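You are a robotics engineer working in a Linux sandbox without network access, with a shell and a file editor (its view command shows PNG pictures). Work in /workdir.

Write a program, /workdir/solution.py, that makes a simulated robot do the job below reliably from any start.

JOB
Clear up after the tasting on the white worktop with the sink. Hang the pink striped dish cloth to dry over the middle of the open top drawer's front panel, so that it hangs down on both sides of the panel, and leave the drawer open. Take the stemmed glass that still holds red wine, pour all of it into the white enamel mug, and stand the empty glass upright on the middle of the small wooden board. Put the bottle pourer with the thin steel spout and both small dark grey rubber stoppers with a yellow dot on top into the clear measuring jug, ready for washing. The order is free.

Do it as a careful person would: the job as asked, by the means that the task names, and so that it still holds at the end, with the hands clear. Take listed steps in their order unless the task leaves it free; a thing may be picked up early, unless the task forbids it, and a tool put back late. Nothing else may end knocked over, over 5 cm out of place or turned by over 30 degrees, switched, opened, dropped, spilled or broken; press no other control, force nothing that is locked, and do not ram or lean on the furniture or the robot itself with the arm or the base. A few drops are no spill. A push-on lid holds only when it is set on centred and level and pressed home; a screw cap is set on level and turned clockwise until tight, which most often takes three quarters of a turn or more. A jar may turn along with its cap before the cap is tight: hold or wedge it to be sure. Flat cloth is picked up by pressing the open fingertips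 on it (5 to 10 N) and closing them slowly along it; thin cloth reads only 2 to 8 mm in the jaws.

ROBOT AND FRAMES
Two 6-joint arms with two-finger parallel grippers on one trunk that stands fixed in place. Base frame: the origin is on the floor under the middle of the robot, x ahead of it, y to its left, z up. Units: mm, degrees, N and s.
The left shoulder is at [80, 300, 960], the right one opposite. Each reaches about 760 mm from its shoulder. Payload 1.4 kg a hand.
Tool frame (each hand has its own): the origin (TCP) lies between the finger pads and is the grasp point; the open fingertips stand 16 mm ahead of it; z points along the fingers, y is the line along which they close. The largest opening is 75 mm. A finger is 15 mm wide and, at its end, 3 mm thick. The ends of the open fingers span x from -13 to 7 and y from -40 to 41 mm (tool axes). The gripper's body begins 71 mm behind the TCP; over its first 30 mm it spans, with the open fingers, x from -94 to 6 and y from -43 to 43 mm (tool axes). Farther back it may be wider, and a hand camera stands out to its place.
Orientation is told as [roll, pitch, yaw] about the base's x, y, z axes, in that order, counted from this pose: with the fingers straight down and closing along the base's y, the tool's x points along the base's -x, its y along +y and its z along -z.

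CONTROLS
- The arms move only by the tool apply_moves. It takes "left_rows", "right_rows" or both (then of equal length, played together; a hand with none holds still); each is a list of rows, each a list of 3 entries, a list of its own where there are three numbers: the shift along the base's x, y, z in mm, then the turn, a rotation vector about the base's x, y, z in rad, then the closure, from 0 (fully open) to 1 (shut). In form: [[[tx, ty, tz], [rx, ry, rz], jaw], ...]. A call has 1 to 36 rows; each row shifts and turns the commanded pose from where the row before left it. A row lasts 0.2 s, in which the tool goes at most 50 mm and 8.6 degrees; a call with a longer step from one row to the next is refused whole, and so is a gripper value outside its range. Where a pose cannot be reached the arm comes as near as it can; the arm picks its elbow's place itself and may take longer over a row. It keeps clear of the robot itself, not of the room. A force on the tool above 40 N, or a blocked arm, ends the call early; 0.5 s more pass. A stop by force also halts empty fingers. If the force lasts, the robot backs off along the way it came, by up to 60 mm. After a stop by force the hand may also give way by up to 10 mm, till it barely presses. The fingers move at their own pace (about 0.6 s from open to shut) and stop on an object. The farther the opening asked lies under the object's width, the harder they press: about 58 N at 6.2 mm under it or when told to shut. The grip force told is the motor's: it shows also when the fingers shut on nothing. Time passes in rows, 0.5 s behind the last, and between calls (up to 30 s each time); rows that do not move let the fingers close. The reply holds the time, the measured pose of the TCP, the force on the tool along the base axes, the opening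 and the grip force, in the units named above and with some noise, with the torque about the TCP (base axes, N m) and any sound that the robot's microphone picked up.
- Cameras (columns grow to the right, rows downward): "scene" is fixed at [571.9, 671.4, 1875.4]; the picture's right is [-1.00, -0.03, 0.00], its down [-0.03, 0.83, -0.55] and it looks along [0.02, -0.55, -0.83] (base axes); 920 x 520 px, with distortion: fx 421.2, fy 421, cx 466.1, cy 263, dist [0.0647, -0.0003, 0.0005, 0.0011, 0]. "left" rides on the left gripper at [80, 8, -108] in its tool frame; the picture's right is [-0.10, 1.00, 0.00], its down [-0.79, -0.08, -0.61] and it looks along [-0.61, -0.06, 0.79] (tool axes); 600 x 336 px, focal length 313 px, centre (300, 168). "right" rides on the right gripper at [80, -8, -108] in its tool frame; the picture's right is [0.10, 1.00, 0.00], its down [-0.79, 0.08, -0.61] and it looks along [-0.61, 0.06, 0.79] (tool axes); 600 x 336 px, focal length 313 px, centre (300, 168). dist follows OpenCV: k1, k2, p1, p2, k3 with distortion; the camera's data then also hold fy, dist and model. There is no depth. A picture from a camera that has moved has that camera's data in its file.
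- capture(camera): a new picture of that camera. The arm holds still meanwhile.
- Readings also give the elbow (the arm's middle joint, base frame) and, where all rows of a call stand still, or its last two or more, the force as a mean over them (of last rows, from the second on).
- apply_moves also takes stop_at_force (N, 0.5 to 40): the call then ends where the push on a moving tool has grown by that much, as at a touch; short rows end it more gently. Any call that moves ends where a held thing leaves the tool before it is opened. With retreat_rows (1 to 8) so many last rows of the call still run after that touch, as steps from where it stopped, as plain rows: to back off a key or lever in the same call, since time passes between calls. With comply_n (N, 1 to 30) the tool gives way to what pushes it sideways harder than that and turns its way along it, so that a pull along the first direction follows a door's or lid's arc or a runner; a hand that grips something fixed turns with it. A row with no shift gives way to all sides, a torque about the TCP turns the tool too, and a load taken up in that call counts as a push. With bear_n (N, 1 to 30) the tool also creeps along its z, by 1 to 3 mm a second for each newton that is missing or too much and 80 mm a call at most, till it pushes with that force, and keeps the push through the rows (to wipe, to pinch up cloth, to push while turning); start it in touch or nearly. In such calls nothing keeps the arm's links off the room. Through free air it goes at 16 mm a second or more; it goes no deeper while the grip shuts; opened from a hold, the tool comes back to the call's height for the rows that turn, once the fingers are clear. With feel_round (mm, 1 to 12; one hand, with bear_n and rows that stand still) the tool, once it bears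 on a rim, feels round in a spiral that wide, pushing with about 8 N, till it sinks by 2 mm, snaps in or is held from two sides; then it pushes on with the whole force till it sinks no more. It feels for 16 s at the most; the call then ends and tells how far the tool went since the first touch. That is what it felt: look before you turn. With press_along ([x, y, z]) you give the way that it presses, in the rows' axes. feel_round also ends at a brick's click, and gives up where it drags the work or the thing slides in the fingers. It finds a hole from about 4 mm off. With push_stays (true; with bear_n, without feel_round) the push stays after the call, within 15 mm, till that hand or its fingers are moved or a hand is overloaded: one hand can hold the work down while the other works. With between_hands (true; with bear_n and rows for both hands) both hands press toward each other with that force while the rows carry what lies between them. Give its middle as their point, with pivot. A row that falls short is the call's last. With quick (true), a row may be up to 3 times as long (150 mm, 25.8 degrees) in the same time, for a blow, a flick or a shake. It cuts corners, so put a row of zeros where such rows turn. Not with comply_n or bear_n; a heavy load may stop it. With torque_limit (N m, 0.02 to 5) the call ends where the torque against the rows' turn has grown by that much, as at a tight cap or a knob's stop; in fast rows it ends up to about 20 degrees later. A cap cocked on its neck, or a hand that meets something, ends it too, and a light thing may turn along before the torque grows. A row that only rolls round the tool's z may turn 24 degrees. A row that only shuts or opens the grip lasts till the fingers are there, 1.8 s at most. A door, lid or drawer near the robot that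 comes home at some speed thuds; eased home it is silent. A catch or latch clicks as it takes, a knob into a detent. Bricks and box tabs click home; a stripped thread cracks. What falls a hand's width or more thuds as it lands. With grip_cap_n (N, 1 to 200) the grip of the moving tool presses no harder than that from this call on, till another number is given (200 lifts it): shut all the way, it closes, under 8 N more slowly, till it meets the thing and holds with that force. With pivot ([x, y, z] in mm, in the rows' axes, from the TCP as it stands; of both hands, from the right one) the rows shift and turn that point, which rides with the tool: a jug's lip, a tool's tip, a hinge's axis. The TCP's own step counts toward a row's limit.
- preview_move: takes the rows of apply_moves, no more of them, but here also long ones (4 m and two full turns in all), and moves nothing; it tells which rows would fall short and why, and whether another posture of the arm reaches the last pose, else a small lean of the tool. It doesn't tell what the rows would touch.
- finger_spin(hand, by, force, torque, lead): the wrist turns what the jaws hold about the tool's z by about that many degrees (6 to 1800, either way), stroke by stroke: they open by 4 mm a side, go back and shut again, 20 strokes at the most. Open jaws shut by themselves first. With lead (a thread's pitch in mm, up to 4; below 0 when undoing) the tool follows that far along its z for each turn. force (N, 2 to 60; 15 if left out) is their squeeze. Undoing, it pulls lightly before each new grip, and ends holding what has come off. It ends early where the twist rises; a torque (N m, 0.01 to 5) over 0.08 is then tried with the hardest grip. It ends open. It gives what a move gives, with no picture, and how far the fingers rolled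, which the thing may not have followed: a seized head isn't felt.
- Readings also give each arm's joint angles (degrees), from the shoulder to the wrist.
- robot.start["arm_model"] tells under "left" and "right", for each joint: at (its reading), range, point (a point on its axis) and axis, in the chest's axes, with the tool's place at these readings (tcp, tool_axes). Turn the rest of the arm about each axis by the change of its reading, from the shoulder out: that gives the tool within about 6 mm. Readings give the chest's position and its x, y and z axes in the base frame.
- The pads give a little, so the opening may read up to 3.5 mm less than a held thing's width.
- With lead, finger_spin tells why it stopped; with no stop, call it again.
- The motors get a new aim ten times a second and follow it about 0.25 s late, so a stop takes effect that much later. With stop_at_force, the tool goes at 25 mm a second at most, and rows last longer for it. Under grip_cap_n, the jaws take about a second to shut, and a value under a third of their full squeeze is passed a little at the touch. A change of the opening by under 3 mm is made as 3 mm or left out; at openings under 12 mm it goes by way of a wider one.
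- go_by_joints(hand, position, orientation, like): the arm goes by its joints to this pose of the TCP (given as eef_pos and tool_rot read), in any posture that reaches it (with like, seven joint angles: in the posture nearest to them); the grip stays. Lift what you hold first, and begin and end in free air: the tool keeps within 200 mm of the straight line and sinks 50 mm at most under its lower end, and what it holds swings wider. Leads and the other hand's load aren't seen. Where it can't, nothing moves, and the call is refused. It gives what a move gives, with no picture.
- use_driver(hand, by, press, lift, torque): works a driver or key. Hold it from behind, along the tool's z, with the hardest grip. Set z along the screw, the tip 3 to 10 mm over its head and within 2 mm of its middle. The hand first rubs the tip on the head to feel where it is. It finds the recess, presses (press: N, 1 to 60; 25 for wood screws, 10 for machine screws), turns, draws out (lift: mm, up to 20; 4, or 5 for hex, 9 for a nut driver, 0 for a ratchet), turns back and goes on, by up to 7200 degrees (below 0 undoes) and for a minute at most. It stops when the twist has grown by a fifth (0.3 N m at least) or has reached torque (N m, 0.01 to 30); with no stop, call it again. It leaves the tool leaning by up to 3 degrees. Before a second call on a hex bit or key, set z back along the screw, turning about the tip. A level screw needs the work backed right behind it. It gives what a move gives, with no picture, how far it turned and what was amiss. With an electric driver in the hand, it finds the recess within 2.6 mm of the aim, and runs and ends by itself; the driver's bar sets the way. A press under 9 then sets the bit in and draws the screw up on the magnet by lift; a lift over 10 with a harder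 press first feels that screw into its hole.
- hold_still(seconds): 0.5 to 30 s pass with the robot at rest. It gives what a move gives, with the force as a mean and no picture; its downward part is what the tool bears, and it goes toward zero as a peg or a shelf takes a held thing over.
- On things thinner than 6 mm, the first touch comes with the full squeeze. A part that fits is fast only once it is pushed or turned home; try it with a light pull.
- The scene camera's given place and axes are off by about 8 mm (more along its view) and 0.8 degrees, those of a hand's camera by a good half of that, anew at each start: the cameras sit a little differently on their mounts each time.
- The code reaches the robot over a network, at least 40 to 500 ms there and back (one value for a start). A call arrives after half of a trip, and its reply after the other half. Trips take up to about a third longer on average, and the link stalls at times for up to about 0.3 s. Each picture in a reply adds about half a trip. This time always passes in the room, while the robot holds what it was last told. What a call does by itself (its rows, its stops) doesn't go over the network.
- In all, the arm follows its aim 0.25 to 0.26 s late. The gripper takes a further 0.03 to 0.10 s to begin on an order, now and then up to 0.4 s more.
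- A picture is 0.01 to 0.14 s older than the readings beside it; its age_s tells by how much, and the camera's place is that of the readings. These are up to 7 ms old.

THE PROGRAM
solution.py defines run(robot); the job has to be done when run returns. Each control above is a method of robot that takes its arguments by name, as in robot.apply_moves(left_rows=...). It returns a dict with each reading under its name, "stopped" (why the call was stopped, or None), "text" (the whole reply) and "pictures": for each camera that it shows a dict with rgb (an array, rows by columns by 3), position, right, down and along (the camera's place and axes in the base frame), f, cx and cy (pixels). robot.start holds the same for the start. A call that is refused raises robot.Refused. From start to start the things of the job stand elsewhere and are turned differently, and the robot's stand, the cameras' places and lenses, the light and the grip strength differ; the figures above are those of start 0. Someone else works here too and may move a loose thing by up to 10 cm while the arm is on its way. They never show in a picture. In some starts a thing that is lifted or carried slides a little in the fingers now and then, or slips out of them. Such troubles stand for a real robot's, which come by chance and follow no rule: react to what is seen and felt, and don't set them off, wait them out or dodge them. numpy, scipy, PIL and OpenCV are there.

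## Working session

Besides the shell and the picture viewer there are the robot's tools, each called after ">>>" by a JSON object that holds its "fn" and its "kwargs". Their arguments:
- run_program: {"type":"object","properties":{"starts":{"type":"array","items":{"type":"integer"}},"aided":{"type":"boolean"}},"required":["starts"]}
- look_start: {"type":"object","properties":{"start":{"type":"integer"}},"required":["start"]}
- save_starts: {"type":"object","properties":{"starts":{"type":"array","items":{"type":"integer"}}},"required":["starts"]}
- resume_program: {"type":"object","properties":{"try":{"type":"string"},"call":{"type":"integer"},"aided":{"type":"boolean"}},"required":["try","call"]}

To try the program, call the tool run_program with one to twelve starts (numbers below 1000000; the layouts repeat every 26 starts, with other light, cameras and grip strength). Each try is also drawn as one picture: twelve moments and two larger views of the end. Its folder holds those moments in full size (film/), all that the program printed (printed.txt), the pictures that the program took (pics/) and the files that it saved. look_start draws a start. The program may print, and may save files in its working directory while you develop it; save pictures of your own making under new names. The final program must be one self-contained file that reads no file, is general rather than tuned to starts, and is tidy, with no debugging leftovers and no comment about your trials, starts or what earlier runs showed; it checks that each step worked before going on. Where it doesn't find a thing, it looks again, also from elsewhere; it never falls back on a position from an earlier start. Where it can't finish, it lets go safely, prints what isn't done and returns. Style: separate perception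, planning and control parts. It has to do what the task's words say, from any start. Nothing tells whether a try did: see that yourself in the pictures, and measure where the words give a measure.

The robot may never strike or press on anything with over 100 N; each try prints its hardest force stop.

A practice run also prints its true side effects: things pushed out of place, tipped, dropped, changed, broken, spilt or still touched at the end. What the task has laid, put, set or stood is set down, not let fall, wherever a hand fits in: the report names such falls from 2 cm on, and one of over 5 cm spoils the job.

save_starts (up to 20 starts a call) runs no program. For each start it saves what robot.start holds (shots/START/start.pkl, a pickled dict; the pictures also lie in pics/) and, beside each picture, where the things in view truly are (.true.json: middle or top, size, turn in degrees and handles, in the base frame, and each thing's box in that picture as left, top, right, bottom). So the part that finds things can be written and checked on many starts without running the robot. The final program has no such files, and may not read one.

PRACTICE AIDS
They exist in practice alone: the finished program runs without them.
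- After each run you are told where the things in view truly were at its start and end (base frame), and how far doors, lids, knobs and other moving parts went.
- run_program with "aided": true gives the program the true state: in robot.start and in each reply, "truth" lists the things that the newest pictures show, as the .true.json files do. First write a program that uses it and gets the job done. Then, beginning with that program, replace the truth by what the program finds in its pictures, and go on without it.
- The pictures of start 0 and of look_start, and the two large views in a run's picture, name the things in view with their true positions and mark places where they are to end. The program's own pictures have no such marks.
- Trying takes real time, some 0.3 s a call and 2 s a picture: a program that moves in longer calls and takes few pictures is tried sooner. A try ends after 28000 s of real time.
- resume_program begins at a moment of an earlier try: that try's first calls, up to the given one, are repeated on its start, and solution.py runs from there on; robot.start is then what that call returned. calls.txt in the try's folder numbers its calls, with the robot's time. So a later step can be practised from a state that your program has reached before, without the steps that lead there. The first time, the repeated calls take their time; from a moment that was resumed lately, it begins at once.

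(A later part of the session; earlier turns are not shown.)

```bash
cd /workdir && cat src/d_plan.py src/e_ctrl.py
```

```text
# ======================================================================================
# Planning
# ======================================================================================

REACH_MARGIN = 6.0
AMPLE_CLEARANCE = 15.0
LEAST_CLEARANCE = 3.0


def eased_path(waypoints, speed, swing):
    """Poses, one a row, along the waypoints, with a gentle start and stop."""
    legs = []
    for start, end in zip(waypoints, waypoints[1:]):
        shift, swing_vector = start.step_to(end)
        legs.append(max(np.linalg.norm(shift) / speed, np.linalg.norm(swing_vector) / swing, 1e-6))
    marks = np.r_[0.0, np.cumsum(legs)]
    rows = int(np.ceil(marks[-1])) + 2
    pace = np.minimum(np.minimum(np.arange(1, rows + 1), np.arange(rows, 0, -1)), 3)
    poses = []
    for along in marks[-1] * np.cumsum(pace) / pace.sum():
        leg = min(np.searchsorted(marks, along, side="right"), len(legs)) - 1
        poses.append(waypoints[leg].toward(waypoints[leg + 1], (along - marks[leg]) / legs[leg]))
    return poses


def joint_path(arm, poses, near=None, margin=0.0):
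    """Joint angles for each pose, or None if one is out of reach."""
    path = []
    for pose in poses:
        near = arm.joints_for(pose, near, margin)
        if near is None:
            return None
        path.append(near)
    return path


def within_reach(arm, position, yaw, pitch, highest=100.0):
    """The pose at this place with the fingers raised no more than the reach demands, or None."""
    for raised in np.arange(pitch, highest + 1.0, 4.0):
        pose = Pose(position, tool_rotation(yaw, raised))
        if arm.joints_for(pose, margin=REACH_MARGIN + 6.0) is not None:
            return pose
    return None


def hull_points(corners, spacing):
    """Points spread over the surface of a convex body."""
    points = []
    for triangle in corners[ConvexHull(corners).simplices]:
        steps = int(np.linalg.norm(triangle - np.roll(triangle, 1, 0), axis=1).max() / spacing) + 1
        shares = np.array([(i, j, steps - i - j) for i in range(steps + 1) for j in range(steps + 1 - i)])
        points.append(shares @ triangle / steps)
    points = np.vstack(points)
    return points[np.unique(np.round(points / spacing), axis=0, return_index=True)[1]]


def hand_points(opening, held=None):
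    """Surface points of the gripper, its camera, the wrist and a held thing, in the tool frame."""
    wrist = np.array([[-44, 0, z] + 34 * heading(yaw) for z in (-86, -250) for yaw in range(0, 360, 45)])
    camera = box_corners((76, 104), (-20, 20), (-134, -106))
    stalk = box_corners((-10, 76), (-12, 12), (-134, -112))
    parts = [hull_points(part, 5.0) for part in gripper_parts(opening)]
    parts += [hull_points(part, 10.0) for part in (wrist, camera, stalk)]
    return np.vstack(parts + ([held.pose.to_world(held.shape.surface())] if held else []))


class Room:
    """What the hands have to keep clear of: the furniture and the things on the worktop."""

    FURNITURE_ALLOWANCE = 7.0

    def __init__(self, front_x, panel, things):
        self.front_x, self.panel, self.things = front_x, panel, list(things)

    def without(self, *things):
        return Room(self.front_x, self.panel, [t for t in self.things if t not in things])

    def clearance(self, poses, points):
        """The least gap between the room and the tool's points at these poses."""
        x, y, z = (world := np.vstack([pose.to_world(points) for pose in poses])).T
        gap = np.maximum(self.front_x - x, z - WORKTOP_Z).min()
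        if self.panel is not None:
            beside = np.abs(y - self.panel[1]) - PANEL_WIDTH / 2
            gap = min(gap, np.max([self.panel[0] - 50.0 - x, beside, z - PANEL_TOP_Z], axis=0).min())
        gap += self.FURNITURE_ALLOWANCE
        for thing in self.things:
            reach = thing.shape.radius + thing.shape.MARGIN
            near = world[(np.abs(x - thing.foot[0]) < reach) & (np.abs(y - thing.foot[1]) < reach)]
            if len(near):
                allowance = self.FURNITURE_ALLOWANCE if thing.shape is BOARD else 0.0
                gap = min(gap, thing.shape.distance(thing.pose.to_local(near)).min() + allowance)
        return float(min(gap, AMPLE_CLEARANCE))

    def path_clearance(self, waypoints, points):
        return self.clearance(waypoints[:1] + eased_path(waypoints, 12.0, 5.0), points)


def best_plan(arm, options, what):
    """Of (merit, clearance, poses), the poses with the best merit and clearance that are in reach."""
    for _, clearance, poses in sorted(options, key=lambda option: -option[0] - option[1]):
        if clearance >= LEAST_CLEARANCE and joint_path(arm, poses, margin=REACH_MARGIN):
            return poses
    raise StepFailed(f"no free way within reach {what}")


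def plan_transit(arm, room, start, goal, points, level=False):
    """Waypoints from start to goal, over or round the things; with level the tilt is kept."""
    def via(pose, z, back):
        yaw = arm.bearing_of(pose.position)
        moved = Pose(on_level(pose.position - back * heading(yaw), z), pose.rotation)
        if level or arm.joints_for(moved, margin=REACH_MARGIN) is not None:
            return moved
        return within_reach(arm, moved.position, yaw, np.degrees(np.arccos(-pose.rotation[2, 2])))

    def detours():
        yield [goal]
        heights = start.position[2], goal.position[2]
        for lift, back in sorted(product((0, 40, 80, 130, 190), (0, 50, 100, 160)), key=sum):
            yield [via(start, max(heights) + lift, back), via(goal, max(heights) + lift, back), goal]
            if back:
                yield [via(start, heights[0], back), via(start, max(heights) + lift, back),
                       via(goal, max(heights) + lift, back), via(goal, heights[1], back), goal]

    wanted = min(room.clearance([start], points), room.clearance([goal], points)) - 1.5
    best, best_clearance = None, min(LEAST_CLEARANCE, wanted)
    for waypoints in detours():
        if None in waypoints:
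            continue
        clearance = room.path_clearance([start] + waypoints, points)
        if clearance >= best_clearance and joint_path(arm, eased_path([start] + waypoints, 30.0, 8.0)):
            best, best_clearance = waypoints, clearance
            if clearance >= wanted:
                break
    if best is None:
        raise StepFailed(f"no free way for the {arm.side} hand to {np.round(goal.position)}")
    return best


def plan_pick(arm, room, point, opening):
    """Poses before, at and after the grip on a small thing."""
    points, options = hand_points(opening), []
    for swing, pitch, lean in product((0, -15, 15, -30, 30), (34, 40, 46, 52, 58), (0, -12, 12)):
        yaw = arm.bearing_of(point) + swing
        grip = Pose(point, turn(lean * heading(yaw)) @ tool_rotation(yaw, pitch))
        poses = [grip.shifted(-45.0 * grip.rotation[:, 2]), grip, grip.shifted(25.0 * UP - 15.0 * heading(yaw))]
        merit = -abs(swing) / 15.0 - abs(pitch - 40) / 10.0 - abs(lean) / 4.0
        options.append((merit, room.clearance(poses, points), poses))
    return best_plan(arm, options, "to pick it up")


def plan_release_in_jug(arm, room, jug, held, width, opening):
    """Poses over the jug and as deep in its mouth as the hand fits."""
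    shut, opened, options = hand_points(width, held), hand_points(opening), []
    yaw = arm.bearing_of(jug.top)
    hang = jug.top[2] + 45.0
    over = within_reach(arm, on_level(jug.top, hang), yaw, 52.0)
    if over is None:
        raise StepFailed("the jug is out of reach")
    for pitch, depth, ahead in product((44, 48, 52, 58, 66), range(0, 44, 6), (0, 8, 16)):
        inside = Pose(jug.top - depth * UP + ahead * heading(yaw), tool_rotation(yaw, pitch))
        way = [over.toward(inside, share) for share in (0.0, 0.5, 1.0)]
        clearance = min(room.clearance(way, shut), room.clearance(way[1:], opened))
        options.append((depth / 3.0, min(clearance, 11.0), [over, inside]))
    return best_plan(arm, [option for option in options if option[1] > 6.0], "into the jug")


GLASS_GRIP_HEIGHT = 105.0


def plan_glass_grip(arm, room, glass, board):
    """Poses before, at and after the grip on the bowl, such that the glass can go on the board."""
    points, options = hand_points(FULL_OPENING), []
    for swing, pitch in product((0, -12, 12, -24, 24), (80, 83, 86, 89)):
        yaw = arm.bearing_of(glass.foot) + swing
        grip = Pose(glass.foot + GLASS_GRIP_HEIGHT * UP + 2.0 * heading(yaw), tool_rotation(yaw, pitch))
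        poses = [grip.shifted(-75.0 * heading(yaw)), grip, grip.shifted(40.0 * UP)]
        on_board = Pose(board.top + GLASS_GRIP_HEIGHT * UP, tool_rotation(arm.bearing_of(board.top), pitch))
        reaches_board = arm.joints_for(on_board.shifted(20.0 * UP), margin=REACH_MARGIN) is not None
        merit = -abs(swing) / 12.0 - abs(pitch - 83) / 3.0 + 6.0 * reaches_board
        options.append((merit, room.without(glass).clearance(poses, points), poses))
    return best_plan(arm, options, "to the glass")


def plan_pour(arm, room, held, width, mug):
    """Poses that roll the glass over, its lip above the mug's middle and as low as is safe."""
    points, plans = hand_points(width, held), []
    upright = np.degrees(np.arctan2(-held.pose.rotation[0, 2], -held.pose.rotation[2, 2]))

    def pouring(yaw, pitch, roll, nearer, height):
        rotation = tool_rotation(yaw, upright + min(1.0, abs(roll) / 50.0) * (pitch - upright), roll)
        glass = held.carried_by(Pose(np.zeros(3), rotation))
        axis = glass.pose.rotation[:, 2]
        lip = glass.top + GLASS.profile[-1, 1] * unit(axis * axis[2] - UP)
        target = mug.top + height * UP - 8.0 * unit(axis * [1, 1, 0]) - nearer * heading(yaw)
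        return Pose(target - lip, rotation)

    for side, (pitch, nearer) in product((-1, 1), ((92, 6), (97, 8), (100, 14), (104, 20))):
        yaw = arm.bearing_of(mug.top) + 4.0 * side
        poses, excess = [], 0.0
        for roll, lowest in ((30, 110), (45, 80), (60, 55), (70, 45), (80, 38), (90, 32),
                             (100, 28), (106, 26), (111, 26), (115, 26), (119, 26), (123, 26)):
            choices = (pouring(yaw, pitch, side * roll, nearer, lowest + extra) for extra in range(0, 61, 4))
            pose = next((pose for pose in choices if room.clearance([pose], points) >= 12.0), None)
            joints = None if pose is None else arm.joints_for(pose, margin=0.5)
            if joints is None or joints[2] < arm.limits[2, 0] + REACH_MARGIN:
                break
            poses.append(pose)
            excess = max(excess, pose.position[2] - pouring(yaw, pitch, side * roll, nearer, lowest).position[2])
        if len(poses) >= 8:
            plans.append((2.0 * min(len(poses), 11) - nearer / 4.0 - excess / 8.0 - side, poses))
    if not plans:
        raise StepFailed("the mug is out of reach for pouring")
    return max(plans, key=lambda plan: plan[0])[1]


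def plan_set_down(arm, room, held, width, board):
    """Poses over the board's middle, with the glass standing on it, and drawn back from it."""
    shut, opened, options = hand_points(width), hand_points(FULL_OPENING), []
    upright = held.pose.inverse()
    for swing, nearer in product((0, -10, 10, -20, 20), (0, 4, 8, 12, 18)):
        yaw = arm.bearing_of(board.top) + swing
        facing = turn((yaw - bearing(upright.rotation[:, 2])) * UP)
        down = Pose(board.top - nearer * heading(yaw), facing) @ upright
        poses = [down.shifted(25.0 * UP - 3.0 * heading(yaw)), down, down.shifted(4.0 * UP - 75.0 * heading(yaw))]
        clearance = min(room.clearance(poses[:2], shut), room.clearance(poses[1:], opened))
        options.append((-abs(swing) / 10.0 - nearer, clearance, poses))
    return best_plan(arm, options, "to the board")


def plan_hang(arm, cloth, front_x, panel):
    """The pose that pinches the cloth's front edge, and those that draw it half way over the panel."""
    edge, yaw, length = cloth.front_edge()
    inset = max(22.0, (front_x + 24.0 - edge[0]) / heading(yaw)[0])
    place = edge + inset * heading(yaw)
    pinch = within_reach(arm, place + 17.0 * UP, np.clip(yaw, -25.0, 25.0), 32.0, 56.0)
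    if pinch is None:
        raise StepFailed("the cloth is out of reach")
    pull = np.clip(length - inset - 140.0, 70.0, 135.0)
    rim = panel - [PANEL_THICKNESS / 2, 0, 0]
    way = [(on_level([front_x - 10.0, (place[1] + panel[1]) / 2], WORKTOP_Z + 45.0), 36.0),
           (rim + [-30.0, 0.0, 75.0], 36.0)]
    way += [(rim + pull * np.array([-np.cos(angle), 0.0, np.sin(angle)]) + [-8.0, 0.0, 12.0], pitch)
            for angle, pitch in zip(np.radians([20.0, -10.0, -42.0]), (36.0, 40.0, 45.0))]
    return pinch, [within_reach(arm, place, 0.0, pitch) for place, pitch in way]


# ======================================================================================
# Control
# ======================================================================================

class Hand:
    """Moves one arm in the room's frame and takes pictures with its camera.

    The joints are soft, so each is led beyond its goal: by its friction in the way it turns,
    by what the load bends it, and by a trim that takes up the rest.
    """

    MAX_ROWS = 36
    FRICTION = np.array([0.2, 0.55, 0.35, 0.25, 0.25, 0.3])
    GIVE = np.array([0.7, 0.7, 0.7, 4.0, 5.0, 5.0])

    def __init__(self, robot, side):
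        self.robot, self.side = robot, side
        self.arm = ArmModel(robot.start, side)
        self.opening, self.load, self.held = FULL_OPENING, 0.0, None
        self._take_in(robot.start)
        self.forget_aim()

    @property
    def pose(self):
        """Where the tool truly is."""
        return self.arm.tool_at(self.joints)

    @property
    def goal(self):
        """Where the tool was last sent."""
        return self.arm.tool_at(self.goal_joints)

    def forget_aim(self):
        """Start afresh from where the tool stands, as the robot does after a stop."""
        self.aim, self.goal_joints = self.reading, self.joints.copy()
        self.way, self.trim = np.zeros(6), np.zeros(6)

    def _take_in(self, reply):
        self.reading = read_pose(reply, self.side)
        near = np.array(reply[self.side + "_joint angles"])[ArmModel.JOINTS]
        self.joints = self.arm.joints_of(self.reading, near)
        self.width = reply[self.side + "_width"]
        self.force = np.array(reply.get(self.side + "_mean force", reply[self.side + "_force"]))

    def _aim_for(self, joints, motion):
        self.way = np.clip(self.way + motion / 0.2, -1.0, 1.0)
        lead = self.FRICTION * self.way - self.GIVE * self.arm.torques(joints, self.load) + self.trim
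        return self.arm.reading_at(np.clip(joints + lead, *self.arm.limits.T))

    def _play(self, aims, **options):
        """Send the arm through poses as it reads them; returns why it stopped early, if it did."""
        rows = []
        for aim in aims:
            shift, swing = self.aim.step_to(aim)
            parts = int(np.ceil(max(np.linalg.norm(shift) / 48.0, np.linalg.norm(swing) / 8.4, 1e-9)))
            row = [(shift / parts).tolist(), np.radians(swing / parts).tolist(),
                   1.0 - self.opening / FULL_OPENING]
            rows += [row] * parts
            self.aim = aim
        for first in range(0, len(rows), self.MAX_ROWS):
            reply = self.robot.apply_moves(**{self.side + "_rows": rows[first:first + self.MAX_ROWS]},
                                           **options)
            self._take_in(reply)
            if reply["stopped"]:
                self.forget_aim()
                return reply["stopped"]
        return None

    def follow(self, waypoints, speed=30.0, swing=6.0, load=None, **options):
        """Go through the waypoints, easing in and out; speed and swing are per row."""
        path = joint_path(self.arm, eased_path([self.goal] + list(waypoints), speed, swing),
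                          self.goal_joints)
        if path is None:
            raise StepFailed(f"the {self.side} arm cannot reach {np.round(waypoints[-1].position)}")
        aims = []
        for joints in path:
            motion = joints - self.goal_joints
            self.trim *= np.exp(-np.abs(motion).max() / 60.0)
            if load is not None:
                self.load += np.clip(load - self.load, -0.6, 0.6)
            aims.append(self._aim_for(joints, motion))
            self.goal_joints = joints
        return self._play(aims + aims[-1:], **options)

    def settle(self, tolerance=2.0, tries=5):
        """Lead the joints by what they still lag until the tool is at its goal."""
        for _ in range(tries):
            shift, swing = self.pose.step_to(self.goal)
            if np.linalg.norm(shift) < tolerance and np.linalg.norm(swing) < tolerance / 2:
                return
            lag = self.goal_joints - self.joints
            self.trim = np.clip(self.trim + lag, -4.0, 4.0)
            aim = self._aim_for(self.goal_joints, lag / 2)
            if self._play([aim, aim]):
                return

    def move(self, *waypoints, tolerance=None, **options):
        """Follow waypoints through free air, and settle at the last if a tolerance is given."""
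        stopped = self.follow(waypoints, **options)
        if stopped:
            raise StepFailed(f"the {self.side} hand was stopped: {stopped}")
        if tolerance:
            self.settle(tolerance)

    def travel(self, goal, room, level=False, **options):
        """Go to a pose by a way that keeps the hand and what it holds clear of the room."""
        points = hand_points(max(self.width, self.opening), self.held)
        self.move(*plan_transit(self.arm, room, self.goal, goal, points, level), **options)

    def press(self, force):
        """Bear down with about this force (N) where the tool stands."""
        loads = np.linspace(self.load, -force, 2 + int(abs(self.load + force) / 0.8))
        aims = []
        for self.load in loads[1:]:
            aims.append(self._aim_for(self.goal_joints, np.zeros(6)))
        self._play(aims + aims[-1:] * 2)

    def set_opening(self, opening, rows=1, **options):
        """Open or shut the fingers in so many steps; returns the width they come to."""
        still = [[0.0, 0.0, 0.0], [0.0, 0.0, 0.0]]
        steps = np.linspace(self.opening, opening, rows + 1)[1:]
        commands = [still + [float(1.0 - step / FULL_OPENING)] for step in list(steps) + [opening] * 2]
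        self.opening = opening
        self._take_in(self.robot.apply_moves(**{self.side + "_rows": commands}, **options))
        return self.width

    def wait(self, seconds):
        self._take_in(self.robot.hold_still(seconds=seconds))

    def look(self, other=None):
        """A picture of this hand's camera, with this gripper and the other hand's masked out."""
        picture = self.robot.capture(camera=self.side)["pictures"][self.side]
        self.joints = self.arm.joints_of_picture(picture, self.joints)
        view = View(picture, self.arm.camera_at(self.joints))
        view.joints = self.joints.copy()
        for hand in filter(None, (self, other)):
            for part in gripper_parts(hand.width):
                view.hide(hand.pose.to_world(part), 3)
        return view
```

```bash
cd /workdir && cat src/f_job.py; cat src/dev_log.py; cat x4.py
```

```text
# ======================================================================================
# The job
# ======================================================================================

def look_poses(*places):
    return [Pose(place[:3], tool_rotation(*place[3:])) for place in places]


LEFT_LOOKS = look_poses((400, 300, 1090, 0, 28), (440, 440, 1070, 8, 36), (470, 350, 1030, 22, 34),
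                        (490, 280, 990, 0, 40), (480, 200, 1060, -8, 40), (450, 80, 1050, -14, 38),
                        (470, 230, 1010, -10, 66))
LEFT_SECOND_LOOKS = look_poses((450, 130, 1080, 15, 40), (450, 370, 1090, -18, 40), (440, 520, 1060, -5, 40),
                               (430, 420, 1080, 28, 38))
RIGHT_LOOKS = look_poses((360, -260, 1000, 0, 12), (350, -200, 1090, 8, 26), (490, -220, 1040, 8, 34),
                         (420, -80, 1080, 30, 34), (500, -150, 1060, 42, 42))
RIGHT_SECOND_LOOKS = look_poses((440, -330, 1070, 0, 34), (370, -150, 1010, -8, 14), (450, -120, 1070, -5, 36))
SMALL_PARTS = (STOPPER, STOPPER, POURER)
ATTEMPTS = 4


class Job:
    """Runs the steps, keeps track of where the things are, and checks what each step did."""

    def __init__(self, robot):
        self.robot = robot
        self.left, self.right = Hand(robot, "left"), Hand(robot, "right")
        self.room = None
        self.to_collect = list(SMALL_PARTS)
        self.glass_shape = GLASS

    # ---- looking round ----

    def look_from(self, hand, poses):
        views = []
        for pose in poses:
            if views or self.room is None:
                hand.move(pose, speed=40.0, swing=8.0)
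            else:
                hand.travel(pose, self.room)
            views.append(hand.look())
        return views

    def get_bearings(self):
        """Calibrate both arms on the room and the things, and find the furniture."""
        for hand in (self.left, self.right):
            hand.move(Pose(hand.pose.position + [-12.0, 0.0, 115.0], tool_rotation(0, 12)))
        left_views = self.look_from(self.left, LEFT_LOOKS)
        self.left.move(LEFT_LOOKS[0])
        right_views = self.look_from(self.right, RIGHT_LOOKS)
        landmarks = None
        for hand, views, slack in ((self.left, left_views, 10.0), (self.right, right_views, 1.5)):
            fingertips = calibrate_arm(hand.arm, views)
            if landmarks is None:
                landmarks = find_things(views, find_worktop_edge(views), (GLASS, MUG, BOARD) + SMALL_PARTS)
            fit_arm(hand.arm, views, fingertips, 0.4, sight_things(views, landmarks), slack)
            landmarks = [refine(thing, views) for thing in landmarks] if hand is self.left else landmarks
        front_x = find_worktop_edge(left_views)
        self.room = Room(front_x, None, landmarks + find_things(left_views, front_x, (JUG,)))
        panel = find_panel(right_views, front_x)
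        if not panel.is_seen:
            panel = find_panel(right_views + self.look_from(self.right, RIGHT_SECOND_LOOKS), front_x)
        self.room.panel = panel.foot if panel.is_seen else None

    def survey(self):
        """Find the things on the worktop anew, looking from further places if one is missing."""
        shapes = [JUG, self.glass_shape, MUG, BOARD] + self.to_collect
        views = []
        for poses in (LEFT_LOOKS[::-1], LEFT_SECOND_LOOKS):
            views += self.look_from(self.left, poses)
            self.room.things = find_things(views, self.room.front_x, shapes)
            if len(self.room.things) == len(shapes):
                break
        return views

    def thing(self, shape):
        """The thing of this shape that stands farthest from the jug's side."""
        found = [thing for thing in self.room.things if thing.shape is shape]
        if not found:
            raise StepFailed(f"the {shape.name} was not found")
        return min(found, key=lambda thing: thing.foot[1])

    def update(self, old, new):
        self.room.things = [thing for thing in self.room.things if thing is not old] + ([new] if new else [])
        return new

    def confirm(self, thing, view):
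        """The shift from where a thing was found to where a near picture shows it."""
        seen = sight(view, thing)
        shift = seen.foot - thing.foot
        if not seen.is_seen or np.linalg.norm(shift) > 7.5:
            raise StepFailed(f"the {thing.shape.name} is no longer where it was found")
        return shift

    def watch(self, shape):
        """Check with the right hand's camera where the mug or the board is now."""
        thing, views = self.thing(shape), [self.right.look(self.left)]
        seen = refine(thing, views)
        if seen.is_seen and ground_distance(seen.foot, thing.foot) < 6.0:
            return thing
        for pose in RIGHT_LOOKS[-2:]:
            self.right.move(pose)
            views.append(self.right.look(self.left))
        found = find_things(views, self.room.front_x, [shape])
        return self.update(thing, found[0]) if found else thing

    # ---- the cloth ----

    def cloth_hangs(self):
        drop, aside = hanging_cloth(self.look_from(self.right, RIGHT_LOOKS[:1])[0], self.room.panel)
        return 90.0 < drop < 215.0 and abs(aside) < 50.0

    def hang_cloth(self):
        hand, room = self.right, self.room
        if room.panel is None:
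            raise StepFailed("the drawer was not found")
        views = self.look_from(hand, RIGHT_LOOKS[3:0:-1])
        cloth = Cloth(views, room.front_x)
        if cloth.share < 0.6:
            cloth = Cloth(views + self.look_from(hand, RIGHT_SECOND_LOOKS), room.front_x)
        if cloth.share < 0.05:
            raise StepFailed("the cloth was not found on the worktop")
        pinch, way = plan_hang(hand.arm, cloth, room.front_x, room.panel)
        hand.opening = 45.0
        hand.travel(pinch.shifted([-15.0, 0.0, 45.0]), room)
        if not cloth.is_still_there(hand.look()):
            raise StepFailed("the cloth is no longer where it was found")
        hand.move(pinch.shifted(18.0 * UP), speed=10.0, tolerance=2.5)
        hand.move(pinch.shifted(-3.0 * UP), speed=5.0)
        hand.press(6.5)
        width = hand.set_opening(0.0, rows=12)
        hand.press(0.0)
        hand.move(pinch.shifted([-8.0, 0.0, 22.0]), speed=8.0, load=0.4)
        if min(width, hand.width) < 0.8:
            raise StepFailed("the fingers shut on nothing")
        hand.move(*way, speed=10.0)
        hand.load = 0.0
        hand.set_opening(60.0, rows=3)
        hand.move(hand.goal.shifted([-45.0, 0.0, 25.0]), Pose(way[-1].position + [-50, 0, 170], tool_rotation(0, 20)),
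                  speed=15.0)
        hand.opening = FULL_OPENING
        if not self.cloth_hangs():
            raise StepFailed("the cloth does not hang over the middle of the panel")

    # ---- the glass ----

    def take_glass(self):
        hand, glass = self.left, self.thing(self.glass_shape)
        before, grip, lifted = plan_glass_grip(hand.arm, self.room, glass, self.thing(BOARD))
        hand.opening = FULL_OPENING
        hand.travel(before, self.room, tolerance=2.0)
        shift = self.confirm(glass, hand.look())
        hand.move(before.toward(grip, 0.45).shifted(shift), speed=10.0, tolerance=2.0)
        shift = self.confirm(glass, hand.look())
        hand.move(grip.shifted(shift), speed=8.0, tolerance=2.0)
        if not 56.0 < hand.set_opening(0.0, grip_cap_n=20) < 68.0:
            raise StepFailed("the fingers did not close on the glass's bowl")
        hand.held = Thing(glass.shape, glass.pose.shifted(shift)).seen_from(hand.pose)
        self.update(glass, None)
        hand.move(lifted.shifted(shift), speed=8.0, load=2.0, tolerance=3.0)

    def pour(self):
        hand = self.left
        for _ in range(ATTEMPTS):
            mug = self.thing(MUG)
            poses = plan_pour(hand.arm, self.room, hand.held, hand.width, mug)
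            hand.travel(poses[0], self.room, level=True, speed=12.0, swing=4.0, tolerance=3.0)
            if self.watch(MUG) is mug:
                break
        hand.move(*poses[1:3], speed=8.0, swing=3.0, tolerance=3.0)
        for pose in poses[3:]:
            hand.move(pose, speed=8.0, swing=2.0, load=max(1.3, hand.load - 0.15))
            hand.wait(0.8)
        hand.wait(3.0)
        hand.move(*poses[-2::-1], speed=12.0, swing=4.0)

    def set_glass_on_board(self):
        hand = self.left
        for _ in range(ATTEMPTS):
            board = self.thing(BOARD)
            over, down, back = plan_set_down(hand.arm, self.room, hand.held, hand.width, board)
            hand.travel(over, self.room, level=True, speed=15.0, swing=4.0, tolerance=2.0)
            if self.watch(BOARD) is board:
                break
        hand.move(down.shifted(-2.0 * UP), speed=4.0)
        hand.press(0.3)
        self.update(None, hand.held.carried_by(down))
        hand.held, hand.load = None, 0.0
        hand.set_opening(FULL_OPENING, rows=4)
        hand.move(back, speed=10.0)

    def empty_glass(self):
        hand = self.left
        self.right.travel(RIGHT_LOOKS[-1], self.room)
        if hand.held is None:
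            self.take_glass()
        if hand.held.shape is GLASS:
            self.pour()
            self.glass_shape = hand.held.shape = EMPTY_GLASS
        self.set_glass_on_board()

    # ---- the small parts ----

    def collect(self, shape):
        hand, part, jug = self.left, self.thing(shape), self.thing(JUG)
        grip_point = part.pose.to_world((25.0 if shape is STOPPER else 29.0) * UP)
        before, grip, lifted = plan_pick(hand.arm, self.room.without(part), grip_point, 52.0)
        hand.opening = 52.0
        hand.travel(before, self.room, tolerance=2.0)
        shift = self.confirm(part, hand.look())
        hand.move(grip.shifted(shift), speed=8.0, tolerance=2.0)
        if not 15.0 < hand.set_opening(0.0, grip_cap_n=20) < 38.0:
            raise StepFailed(f"the fingers did not close on the {shape.name}")
        hand.held = Thing(shape, part.pose.shifted(shift)).seen_from(hand.pose)
        self.update(part, None)
        hand.move(lifted.shifted(shift), speed=8.0, load=0.2)
        over, inside = plan_release_in_jug(hand.arm, self.room, jug, hand.held, hand.width, 41.0)
        hand.travel(over, self.room, speed=20.0, tolerance=2.5)
        hand.look()
        hand.move(over.toward(inside, 0.7), speed=8.0, tolerance=2.5)
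        hand.move(inside, speed=5.0)
        hand.look()
        hand.held, hand.load = None, 0.0
        hand.set_opening(41.0, rows=2)
        hand.wait(0.5)
        hand.move(over, speed=10.0)
        self.to_collect.remove(shape)
        hand.opening = FULL_OPENING
        self.look_from(hand, LEFT_LOOKS[1:3])


import pickle, time as _time, traceback
np.set_printoptions(precision=1, suppress=True, linewidth=170)
class Logged:
    def __init__(s, robot):
        s.r = robot; s.start = robot.start; s.Refused = robot.Refused; s.log = [('start', {}, robot.start)]
        s.truth = list(robot.start.get('truth') or [])
    def __getattr__(s, name):
        f = getattr(s.r, name)
        def call(**k):
            r = f(**k); s.log.append((name, k, r))
            if r.get('truth'): s.truth = r['truth']
            if r.get('stopped'): print('  [stopped]', len(s.log) - 1, r['stopped'])
            for line in r['text'].split('\n'):
                if any(w in line.lower() for w in ('sound', 'heard', 'microphone', 'short')): print('  [note]', len(s.log) - 1, line[:200])
            return r
        return call
    def save(s):
        pickle.dump(s.log, open('log.pkl', 'wb'))
def true_things(robot, name):
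    return [t for t in robot.truth if t['name'] == name]
def run(robot):
    robot = Logged(robot)
    try: experiment(robot)
    except Exception: traceback.print_exc()
    finally: robot.save()
def dbg(h, tag=''):
    print(tag, 'err', h.pose.position - h.goal.position, 'lagq', h.joints - h.goal_joints, 'trim', h.trim, 'w', h.width, 'F', h.force)
BOARDS = [[717.0, 27.0], [649.0, 60.0], [713.0, 52.0], [705.0, 46.0], [675.0, 41.0], [653.0, 54.0], [691.0, -4.0], [704.0, 34.0], [682.0, 42.0], [641.0, 44.0], [691.0, 33.0], [663.0, -12.0], [689.0, 46.0], [654.0, 53.0], [665.0, 40.0], [669.0, 27.0], [716.0, 46.0], [694.0, 58.0], [643.0, 51.0], [696.0, 40.0], [728.0, 38.0], [663.0, -25.0], [658.0, 42.0], [636.0, 53.0], [688.0, 25.0], [697.0, 21.0]]
def layout(robot):
    b = [t['centre'][:2] for t in robot.start['truth'] if 'lid' in t['name']][0]
    return int(np.linalg.norm(np.array(BOARDS) - b, axis=1).argmin())
def spy(owner, name, show):
    f = getattr(owner, name) if not isinstance(owner, dict) else owner[name]
    def g(*a, **k):
        r = f(*a, **k); print('  #%d' % len(ROBOT.log), name, show(r, *a)); return r
    if isinstance(owner, dict): owner[name] = g
    else: setattr(owner, name, g)
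def th(t): return f'{t.shape.name}{t.foot.round()}{t.match:.2f}'
def experiment(robot):
    global ROBOT; ROBOT = robot
    G = globals(); J = Job(robot)
    J.get_bearings(); print(J.room.front_x, J.room.panel, *map(th, J.room.things), J.thing(JUG).top)
    robot.log[0][2]['cal'] = (J.left.arm.error, J.right.arm.error)
    spy(G, 'sight', lambda r, v, t, *a: f'{t.shape.name} {r.foot - t.foot} {r.match:.2f}')
    spy(G, 'hanging_cloth', lambda r, *a: r)
    spy(Hand, 'set_opening', lambda r, h, *a: f'{r} err {h.pose.position - h.goal.position}')
    spy(Job, 'watch', lambda r, *a: th(r))
    for step in (J.hang_cloth, J.empty_glass, J.survey, lambda: J.collect(STOPPER), lambda: J.collect(STOPPER), lambda: J.collect(POURER)):
        try: step()
        except StepFailed as e:
            print('FAILED', e)
            if step != J.hang_cloth: break
        if step == J.survey: print(*map(th, J.room.things), J.thing(JUG).top)
```

>>> {"fn": "run_program", "kwargs": {"starts": [200,201], "aided": true}}

```text
start 200: the program ran to its end; ended at 312 s after 174 calls; force stops 0; side effects: none; picture: runs/011_start200/film.png
truly, at the start (base frame, mm): dish cloth middle [721.0, -199.0, 911.0], its own corners [[563.0, -354.0, 907.0], [865.0, -357.0, 911.0], [873.0, -53.0, 911.0], [571.0, -51.0, 910.0]], 100% lying open; used tasting glass middle [650.0, 200.0, 986.0], turned 0.0 degrees; enamel mug middle [785.0, 190.0, 950.0], turned 0.0 degrees; wooden box lid middle [643.0, 51.0, 915.0], turned -99.0 degrees; vacuum stopper middle [610.0, 280.0, 927.0], turned 0.0 degrees; measuring jug middle [626.0, 475.0, 984.0], turned 90.0 degrees; vacuum stopper middle [610.0, 340.0, 927.0], turned 0.0 degrees; bottle pourer middle [687.0, 310.0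, 948.0], turned 0.0 degrees; top drawer middle [674.0, -209.0, 787.0], slid to 150.0 (shut 0.0, open 475.0); opened wine bottle middle [355.0, -665.0, 1030.0], turned 180.0 degrees; opened wine bottle middle [245.0, -665.0, 1030.0], turned 180.0 degrees
truly, at the end (base frame, mm): dish cloth middle [525.0, -140.0, 814.0], its own corners [[480.0, -272.0, 719.0], [577.0, -262.0, 769.0], [564.0, -3.0, 785.0], [502.0, -49.0, 700.0]], 28% lying open; used tasting glass middle [641.0, 50.0, 996.0], turned -14.0 degrees; enamel mug middle [785.0, 190.0, 950.0], turned 0.0 degrees; wooden box lid middle [643.0, 51.0, 915.0], turned -99.0 degrees; vacuum stopper middle [651.0, 476.0, 933.0], turned -56.0 degrees; measuring jug middle [626.0, 475.0, 984.0], turned 90.0 degrees; vacuum stopper middle [612.0, 450.0, 933.0], turned -134.0 degrees; bottle pourer middle [614.0, 454.0, 957.0], turned 18.0 degrees; top drawer middle [738.0, -209.0, 787.0], slid to 85.4 (shut 0.0, open 475.0)
truly, parts that move: top drawer slides from 0 (shut) to 475 (open) mm: 150 at the start, 85.4 to 150 on the way, 85.4 at the end; kettle switch turns from 0 (shut) to 14 (open) degrees: 0 at the start, 0 to 0 on the way, 0 at the end; second drawer slides from 0 (shut) to 475 (open) mm: 0 at the start, 0 to 0 on the way, 0 at the end; spray bottle trigger turns from 0 (shut) to 20 (open) degrees: -0 at the start, -0 to -0 on the way, -0 at the end; tap spout turns from 0 (shut) to 60 (open) degrees: 0 at the start, 0 to 0 on the way, 0 at the end
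577.0 [ 472.3 -212.   878. ] glass[651. 200. 910.]0.18 mug[769. 189. 910.]0.16 board[644.  51. 910.]0.44 stopper[610. 340. 910.]0.40 stopper[610. 280. 910.]0.38 pourer[687. 311. 910.]0.28 jug[629. 460. 910.]0.21 [ 622.9  460.  1055.9]
  #40 set_opening 2.1 err [ 2.5 -2.1  4.8]
  #45 set_opening 60.1 err [-0.5 -2.8 -1.2]
  [note] 45 right hand out of reach, approached as far as the arm can: row 5 (row 5: the arm would meet the robot's body; short by 13.0 mm and 0.0 degrees)
  #48 hanging_cloth (162.0, -8.0)
  #51 sight glass [-0.1 -1.1 -0.7] 0.32
  #53 sight glass [ 0.1 -0.5 -0.6] 0.27
  #55 set_opening 60.9 err [ 0.3 -0.3  0.5]
  #63 watch mug[769. 189. 910.]0.16
  #91 watch board[644.  51. 910.]0.44
  #94 set_opening 74.9 err [-1.4 -0.9  3.2]
jug[626. 461. 910.]0.21 glass[647.  48. 910.]0.09 mug[769. 191. 910.]0.22 board[644.  51. 910.]0.45 stopper[609. 341. 910.]0.39 stopper[610. 281. 910.]0.36 pourer[687. 312. 910.]0.27 [ 625.8  461.  1056. ]
  #111 sight stopper [-0.  -1.7 -0.6] 0.41
  #113 set_opening 24.6 err [0.3 0.9 0.5]
  #122 set_opening 41.4 err [-0.9 -0.1  5.5]
  #134 sight stopper [ 0.6 -1.  -0.1] 0.43
  #141 set_opening 24.3 err [0.3 0.4 0.1]
  #149 set_opening 40.6 err [ 0.6  1.7 -2.7]
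  #159 sight pourer [-0.3 -2.2 -0.7] 0.30
  #162 set_opening 30.9 err [ 0.9 -0.4 -0.2]
  #169 set_opening 40.9 err [ 1.8  1.9 -5.6]

start 201: the program ran to its end; ended at 383 s after 198 calls; force stops 0; side effects: none; picture: runs/011_start201/film.png
truly, at the start (base frame, mm): dish cloth middle [721.0, -199.0, 911.0], its own corners [[563.0, -354.0, 907.0], [865.0, -357.0, 911.0], [873.0, -53.0, 911.0], [571.0, -51.0, 910.0]], 100% lying open; used tasting glass middle [650.0, 200.0, 986.0], turned 0.0 degrees; enamel mug middle [785.0, 190.0, 950.0], turned 0.0 degrees; wooden box lid middle [696.0, 40.0, 915.0], turned -13.0 degrees; vacuum stopper middle [610.0, 280.0, 927.0], turned 0.0 degrees; measuring jug middle [626.0, 475.0, 984.0], turned 90.0 degrees; vacuum stopper middle [610.0, 340.0, 927.0], turned 0.0 degrees; bottle pourer middle [687.0, 310.0, 948.0], turned 0.0 degrees; top drawer middle [674.0, -209.0, 787.0], slid to 150.0 (shut 0.0, open 475.0); opened wine bottle middle [355.0, -665.0, 1030.0], turned 180.0 degrees; opened wine bottle middle [245.0, -665.0, 1030.0], turned 180.0 degrees
truly, at the end (base frame, mm): dish cloth middle [534.0, -142.0, 819.0], its own corners [[491.0, -287.0, 742.0], [604.0, -224.0, 768.0], [603.0, -90.0, 768.0], [530.0, -50.0, 732.0]], 26% lying open; used tasting glass middle [692.0, 42.0, 996.0], turned -17.0 degrees; enamel mug middle [785.0, 190.0, 950.0], turned 0.0 degrees; wooden box lid middle [696.0, 40.0, 915.0], turned -12.0 degrees; vacuum stopper middle [618.0, 458.0, 935.0], turned 1.0 degrees; measuring jug middle [626.0, 475.0, 984.0], turned 90.0 degrees; vacuum stopper middle [597.0, 450.0, 956.0], turned -100.0 degrees; bottle pourer middle [646.0, 470.0,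 952.0], turned 27.0 degrees; top drawer middle [744.0, -209.0, 787.0], slid to 79.6 (shut 0.0, open 475.0); second drawer middle [824.0, -209.0, 641.0], slid to 0.0 (shut 0.0, open 475.0)
truly, parts that move: top drawer slides from 0 (shut) to 475 (open) mm: 150 at the start, 79.6 to 150 on the way, 79.6 at the end; kettle switch turns from 0 (shut) to 14 (open) degrees: 0 at the start, 0 to 0 on the way, 0 at the end; second drawer slides from 0 (shut) to 475 (open) mm: 0 at the start, 0 to 0 on the way, 0 at the end; spray bottle trigger turns from 0 (shut) to 20 (open) degrees: -0 at the start, -0 to -0 on the way, -0 at the end; tap spout turns from 0 (shut) to 60 (open) degrees: 0 at the start, 0 to 0 on the way, 0 at the end
577.0 [ 472.3 -209.3  878. ] glass[650. 201. 910.]0.17 mug[769. 191. 910.]0.16 board[696.  41. 910.]0.42 stopper[610. 340. 910.]0.40 stopper[610. 281. 910.]0.41 pourer[687. 311. 910.]0.30 jug[628. 460. 910.]0.21 [ 625.   460.4 1056. ]
  #41 set_opening 2.1 err [ 3.9 -0.6  3.4]
  #46 set_opening 60.0 err [-1.5 -1.6 -2.3]
  [note] 46 right hand out of reach, approached as far as the arm can: row 4 (row 4: the arm would meet the robot's body; short by 4.0 mm and 0.0 degrees)
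  #49 hanging_cloth (146.0, -6.0)
  #52 sight glass [ 0.6 -0.3 -4. ] 0.24
  #54 sight glass [ 0.8  0.7 -2.7] 0.24
  #56 set_opening 61.4 err [ 0.5 -0.5  0.5]
  #69 watch mug[779. 196. 910.]0.08
  #80 watch mug[762. 181. 910.]0.08
  #90 watch mug[764. 182. 910.]0.08
  #96 watch mug[764. 182. 910.]0.09
  #121 watch board[696.  41. 910.]0.42
  #124 set_opening 74.8 err [-1.3  0.4  1.8]
jug[627. 461. 910.]0.21 glass[716.  36. 910.]0.08 mug[769. 193. 910.]0.21 board[697.  42. 910.]0.42 stopper[608. 342. 910.]0.36 stopper[609. 282. 910.]0.34 pourer[686. 312. 910.]0.27 [ 624.1  461.3 1056. ]
  #141 sight stopper [ 0.1 -0.6 -0. ] 0.36
  #143 set_opening 23.7 err [ 1.3 -0.3  1.4]
  #154 set_opening 40.7 err [0.7 0.5 6.4]
  #163 sight stopper [ 0.3 -1.  -1.8] 0.33
  #165 set_opening 24.2 err [1.7 1.  0.2]
  #175 set_opening 40.7 err [-0.1  0.3 -5. ]
  #184 sight pourer [-0.1 -1.7 -0.1] 0.26
  #186 set_opening 30.8 err [ 0.8 -0.6  0.4]
  #193 set_opening 40.9 err [ 1.   1.2 -7.1]
```

View /workdir/runs/011_start200/film.png

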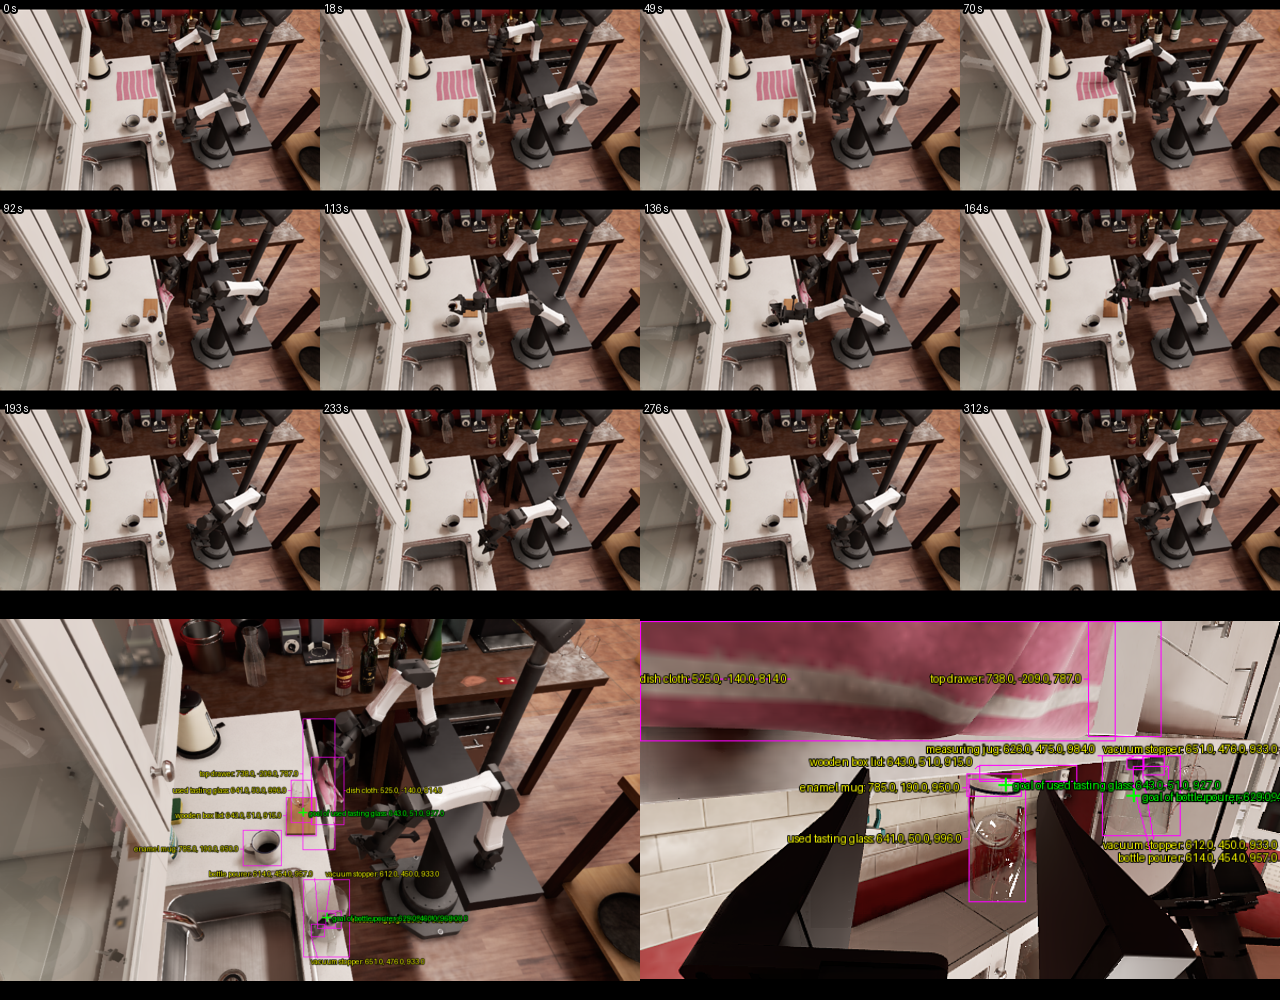

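```bash
cd /workdir && ls runs/011_start200 runs/011_start200/pics runs/011_start200/film | head -120; cat calls.py; python3 calls.py runs/011_start200 right 28 50
```

```text
runs/011_start200:
calls.txt
film
film.png
log.pkl
pics
printed.txt
solution.py

runs/011_start200/film:
00_0s.png
01_18s.png
02_49s.png
03_70s.png
04_92s.png
05_113s.png
06_136s.png
07_164s.png
08_193s.png
09_233s.png
10_276s.png
11_312s.png

runs/011_start200/pics:
000_left.json
000_left.png
000_right.json
000_right.png
000_scene.json
000_scene.png
005_left.json
005_left.png
007_left.json
007_left.png
009_left.json
009_left.png
012_left.json
012_left.png
014_left.json
014_left.png
016_left.json
016_left.png
019_left.json
019_left.png
022_right.json
022_right.png
025_right.json
025_right.png
027_right.json
027_right.png
029_right.json
029_right.png
032_right.json
032_right.png
035_right.json
035_right.png
037_right.json
037_right.png
039_right.json
039_right.png
042_right.json
042_right.png
058_right.json
058_right.png
062_left.json
062_left.png
065_left.json
065_left.png
073_right.json
073_right.png
075_right.json
075_right.png
077_right.json
077_right.png
107_right.json
107_right.png
109_right.json
109_right.png
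111_right.json
111_right.png
119_left.json
119_left.png
121_left.json
121_left.png
123_left.json
123_left.png
125_left.json
125_left.png
127_left.json
127_left.png
130_left.json
130_left.png
132_left.json
132_left.png
135_left.json
135_left.png
141_left.json
141_left.png
146_left.json
146_left.png
152_left.json
152_left.png
154_left.json
154_left.png
160_left.json
160_left.png
173_left.json
173_left.png
176_left.json
176_left.png
182_left.json
182_left.png
184_left.json
184_left.png
188_left.json
188_left.png
195_left.json
195_left.png
198_left.json
198_left.png
import pickle,sys,numpy as np
L=pickle.load(open(sys.argv[1]+'/log.pkl','rb')); h=sys.argv[2]; a=int(sys.argv[3]); b=int(sys.argv[4]) if len(sys.argv)>4 else len(L)
for i,(n,k,r) in list(enumerate(L))[a:b]:
    if n=='capture': print(i,n,k['camera']); continue
    rows=k.get(h+'_rows')
    if n=='apply_moves' and not rows: continue
    if h+'_eef_pos' in r: print(i,n[:5],len(rows) if rows else '',np.sum([x[0] for x in rows],0).round() if rows else '',{a:b for a,b in k.items() if 'rows' not in a},r['time'],r[h+'_eef_pos'],r.get(h+'_mean force',r[h+'_force']),r[h+'_width'],r[h+'_finger_force'],r['stopped'] or '')
28 apply 7 [-78.  71.   8.] {} 48.8 [426.7, -80.2, 1069.4] [-3.9, -2.9, -3.9] 75.0 0.0 
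29 capture right
30 apply 8 [  70. -140.  -42.] {} 51.2 [491.9, -219.0, 1027.4] [-2.7, 0.0, -0.9] 75.0 0.0 
31 capture right
32 apply 7 [-144.   20.   57.] {} 53.3 [353.1, -198.9, 1080.2] [2.3, 0.3, 0.6] 75.0 0.1 
33 capture right
34 apply 12 [ 242.   -1. -123.] {} 56.8 [591.0, -199.3, 968.4] [-0.5, 0.2, 0.8] 45.0 0.2 
35 capture right
36 apply 7 [ 17.   1. -26.] {} 59.0 [607.1, -199.7, 939.6] [-4.6, 0.7, -0.8] 45.0 0.1 
37 apply 8 [ -2.  -0. -15.] {} 61.2 [609.3, -200.0, 923.1] [6.5, 2.0, 2.1] 45.0 0.1 
38 apply 11 [-16.  -2. -33.] {} 64.0 [608.7, -199.6, 921.5] [-4.21, -0.67, 5.18] 45.0 0.0 
39 apply 14 [0. 0. 0.] {} 67.6 [610.2, -200.5, 921.5] [0.16, 0.16, 6.71] 2.1 48.7 
40 apply 11 [16.  2. 33.] {} 70.4 [610.3, -200.6, 922.8] [-1.07, -0.31, 0.06] 2.1 49.1 
41 apply 7 [-7.  2. 30.] {} 72.4 [601.0, -200.3, 938.7] [1.0, 0.8, -1.1] 2.1 48.6 
42 apply 36 [-267.  -15. -107.] {} 80.4 [334.4, -213.5, 846.9] [-0.1, -0.2, 2.4] 2.1 49.0 
43 apply 8 [ 25.  -1. -55.] {} 82.6 [360.7, -213.0, 791.1] [-0.5, 1.1, 1.8] 2.1 49.0 
44 apply 5 [0. 0. 0.] {} 84.8 [359.9, -214.6, 790.4] [0.36, 0.83, 0.96] 60.1 0.0 
45 apply 17 [-48.   3. 178.] {} 86.4 [324.9, -212.4, 813.7] [3.4, -0.2, -2.1] 60.1 0.0 
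46 apply 6 [ 52. -46.  29.] {} 88.3 [372.9, -259.4, 842.5] [-3.1, 0.6, -0.5] 75.0 0.1 
47 capture right
48 apply 12 [145. 113.  54.] {} 91.6 [508.8, -143.7, 889.0] [-5.1, -0.8, 1.9] 75.0 0.1 
```

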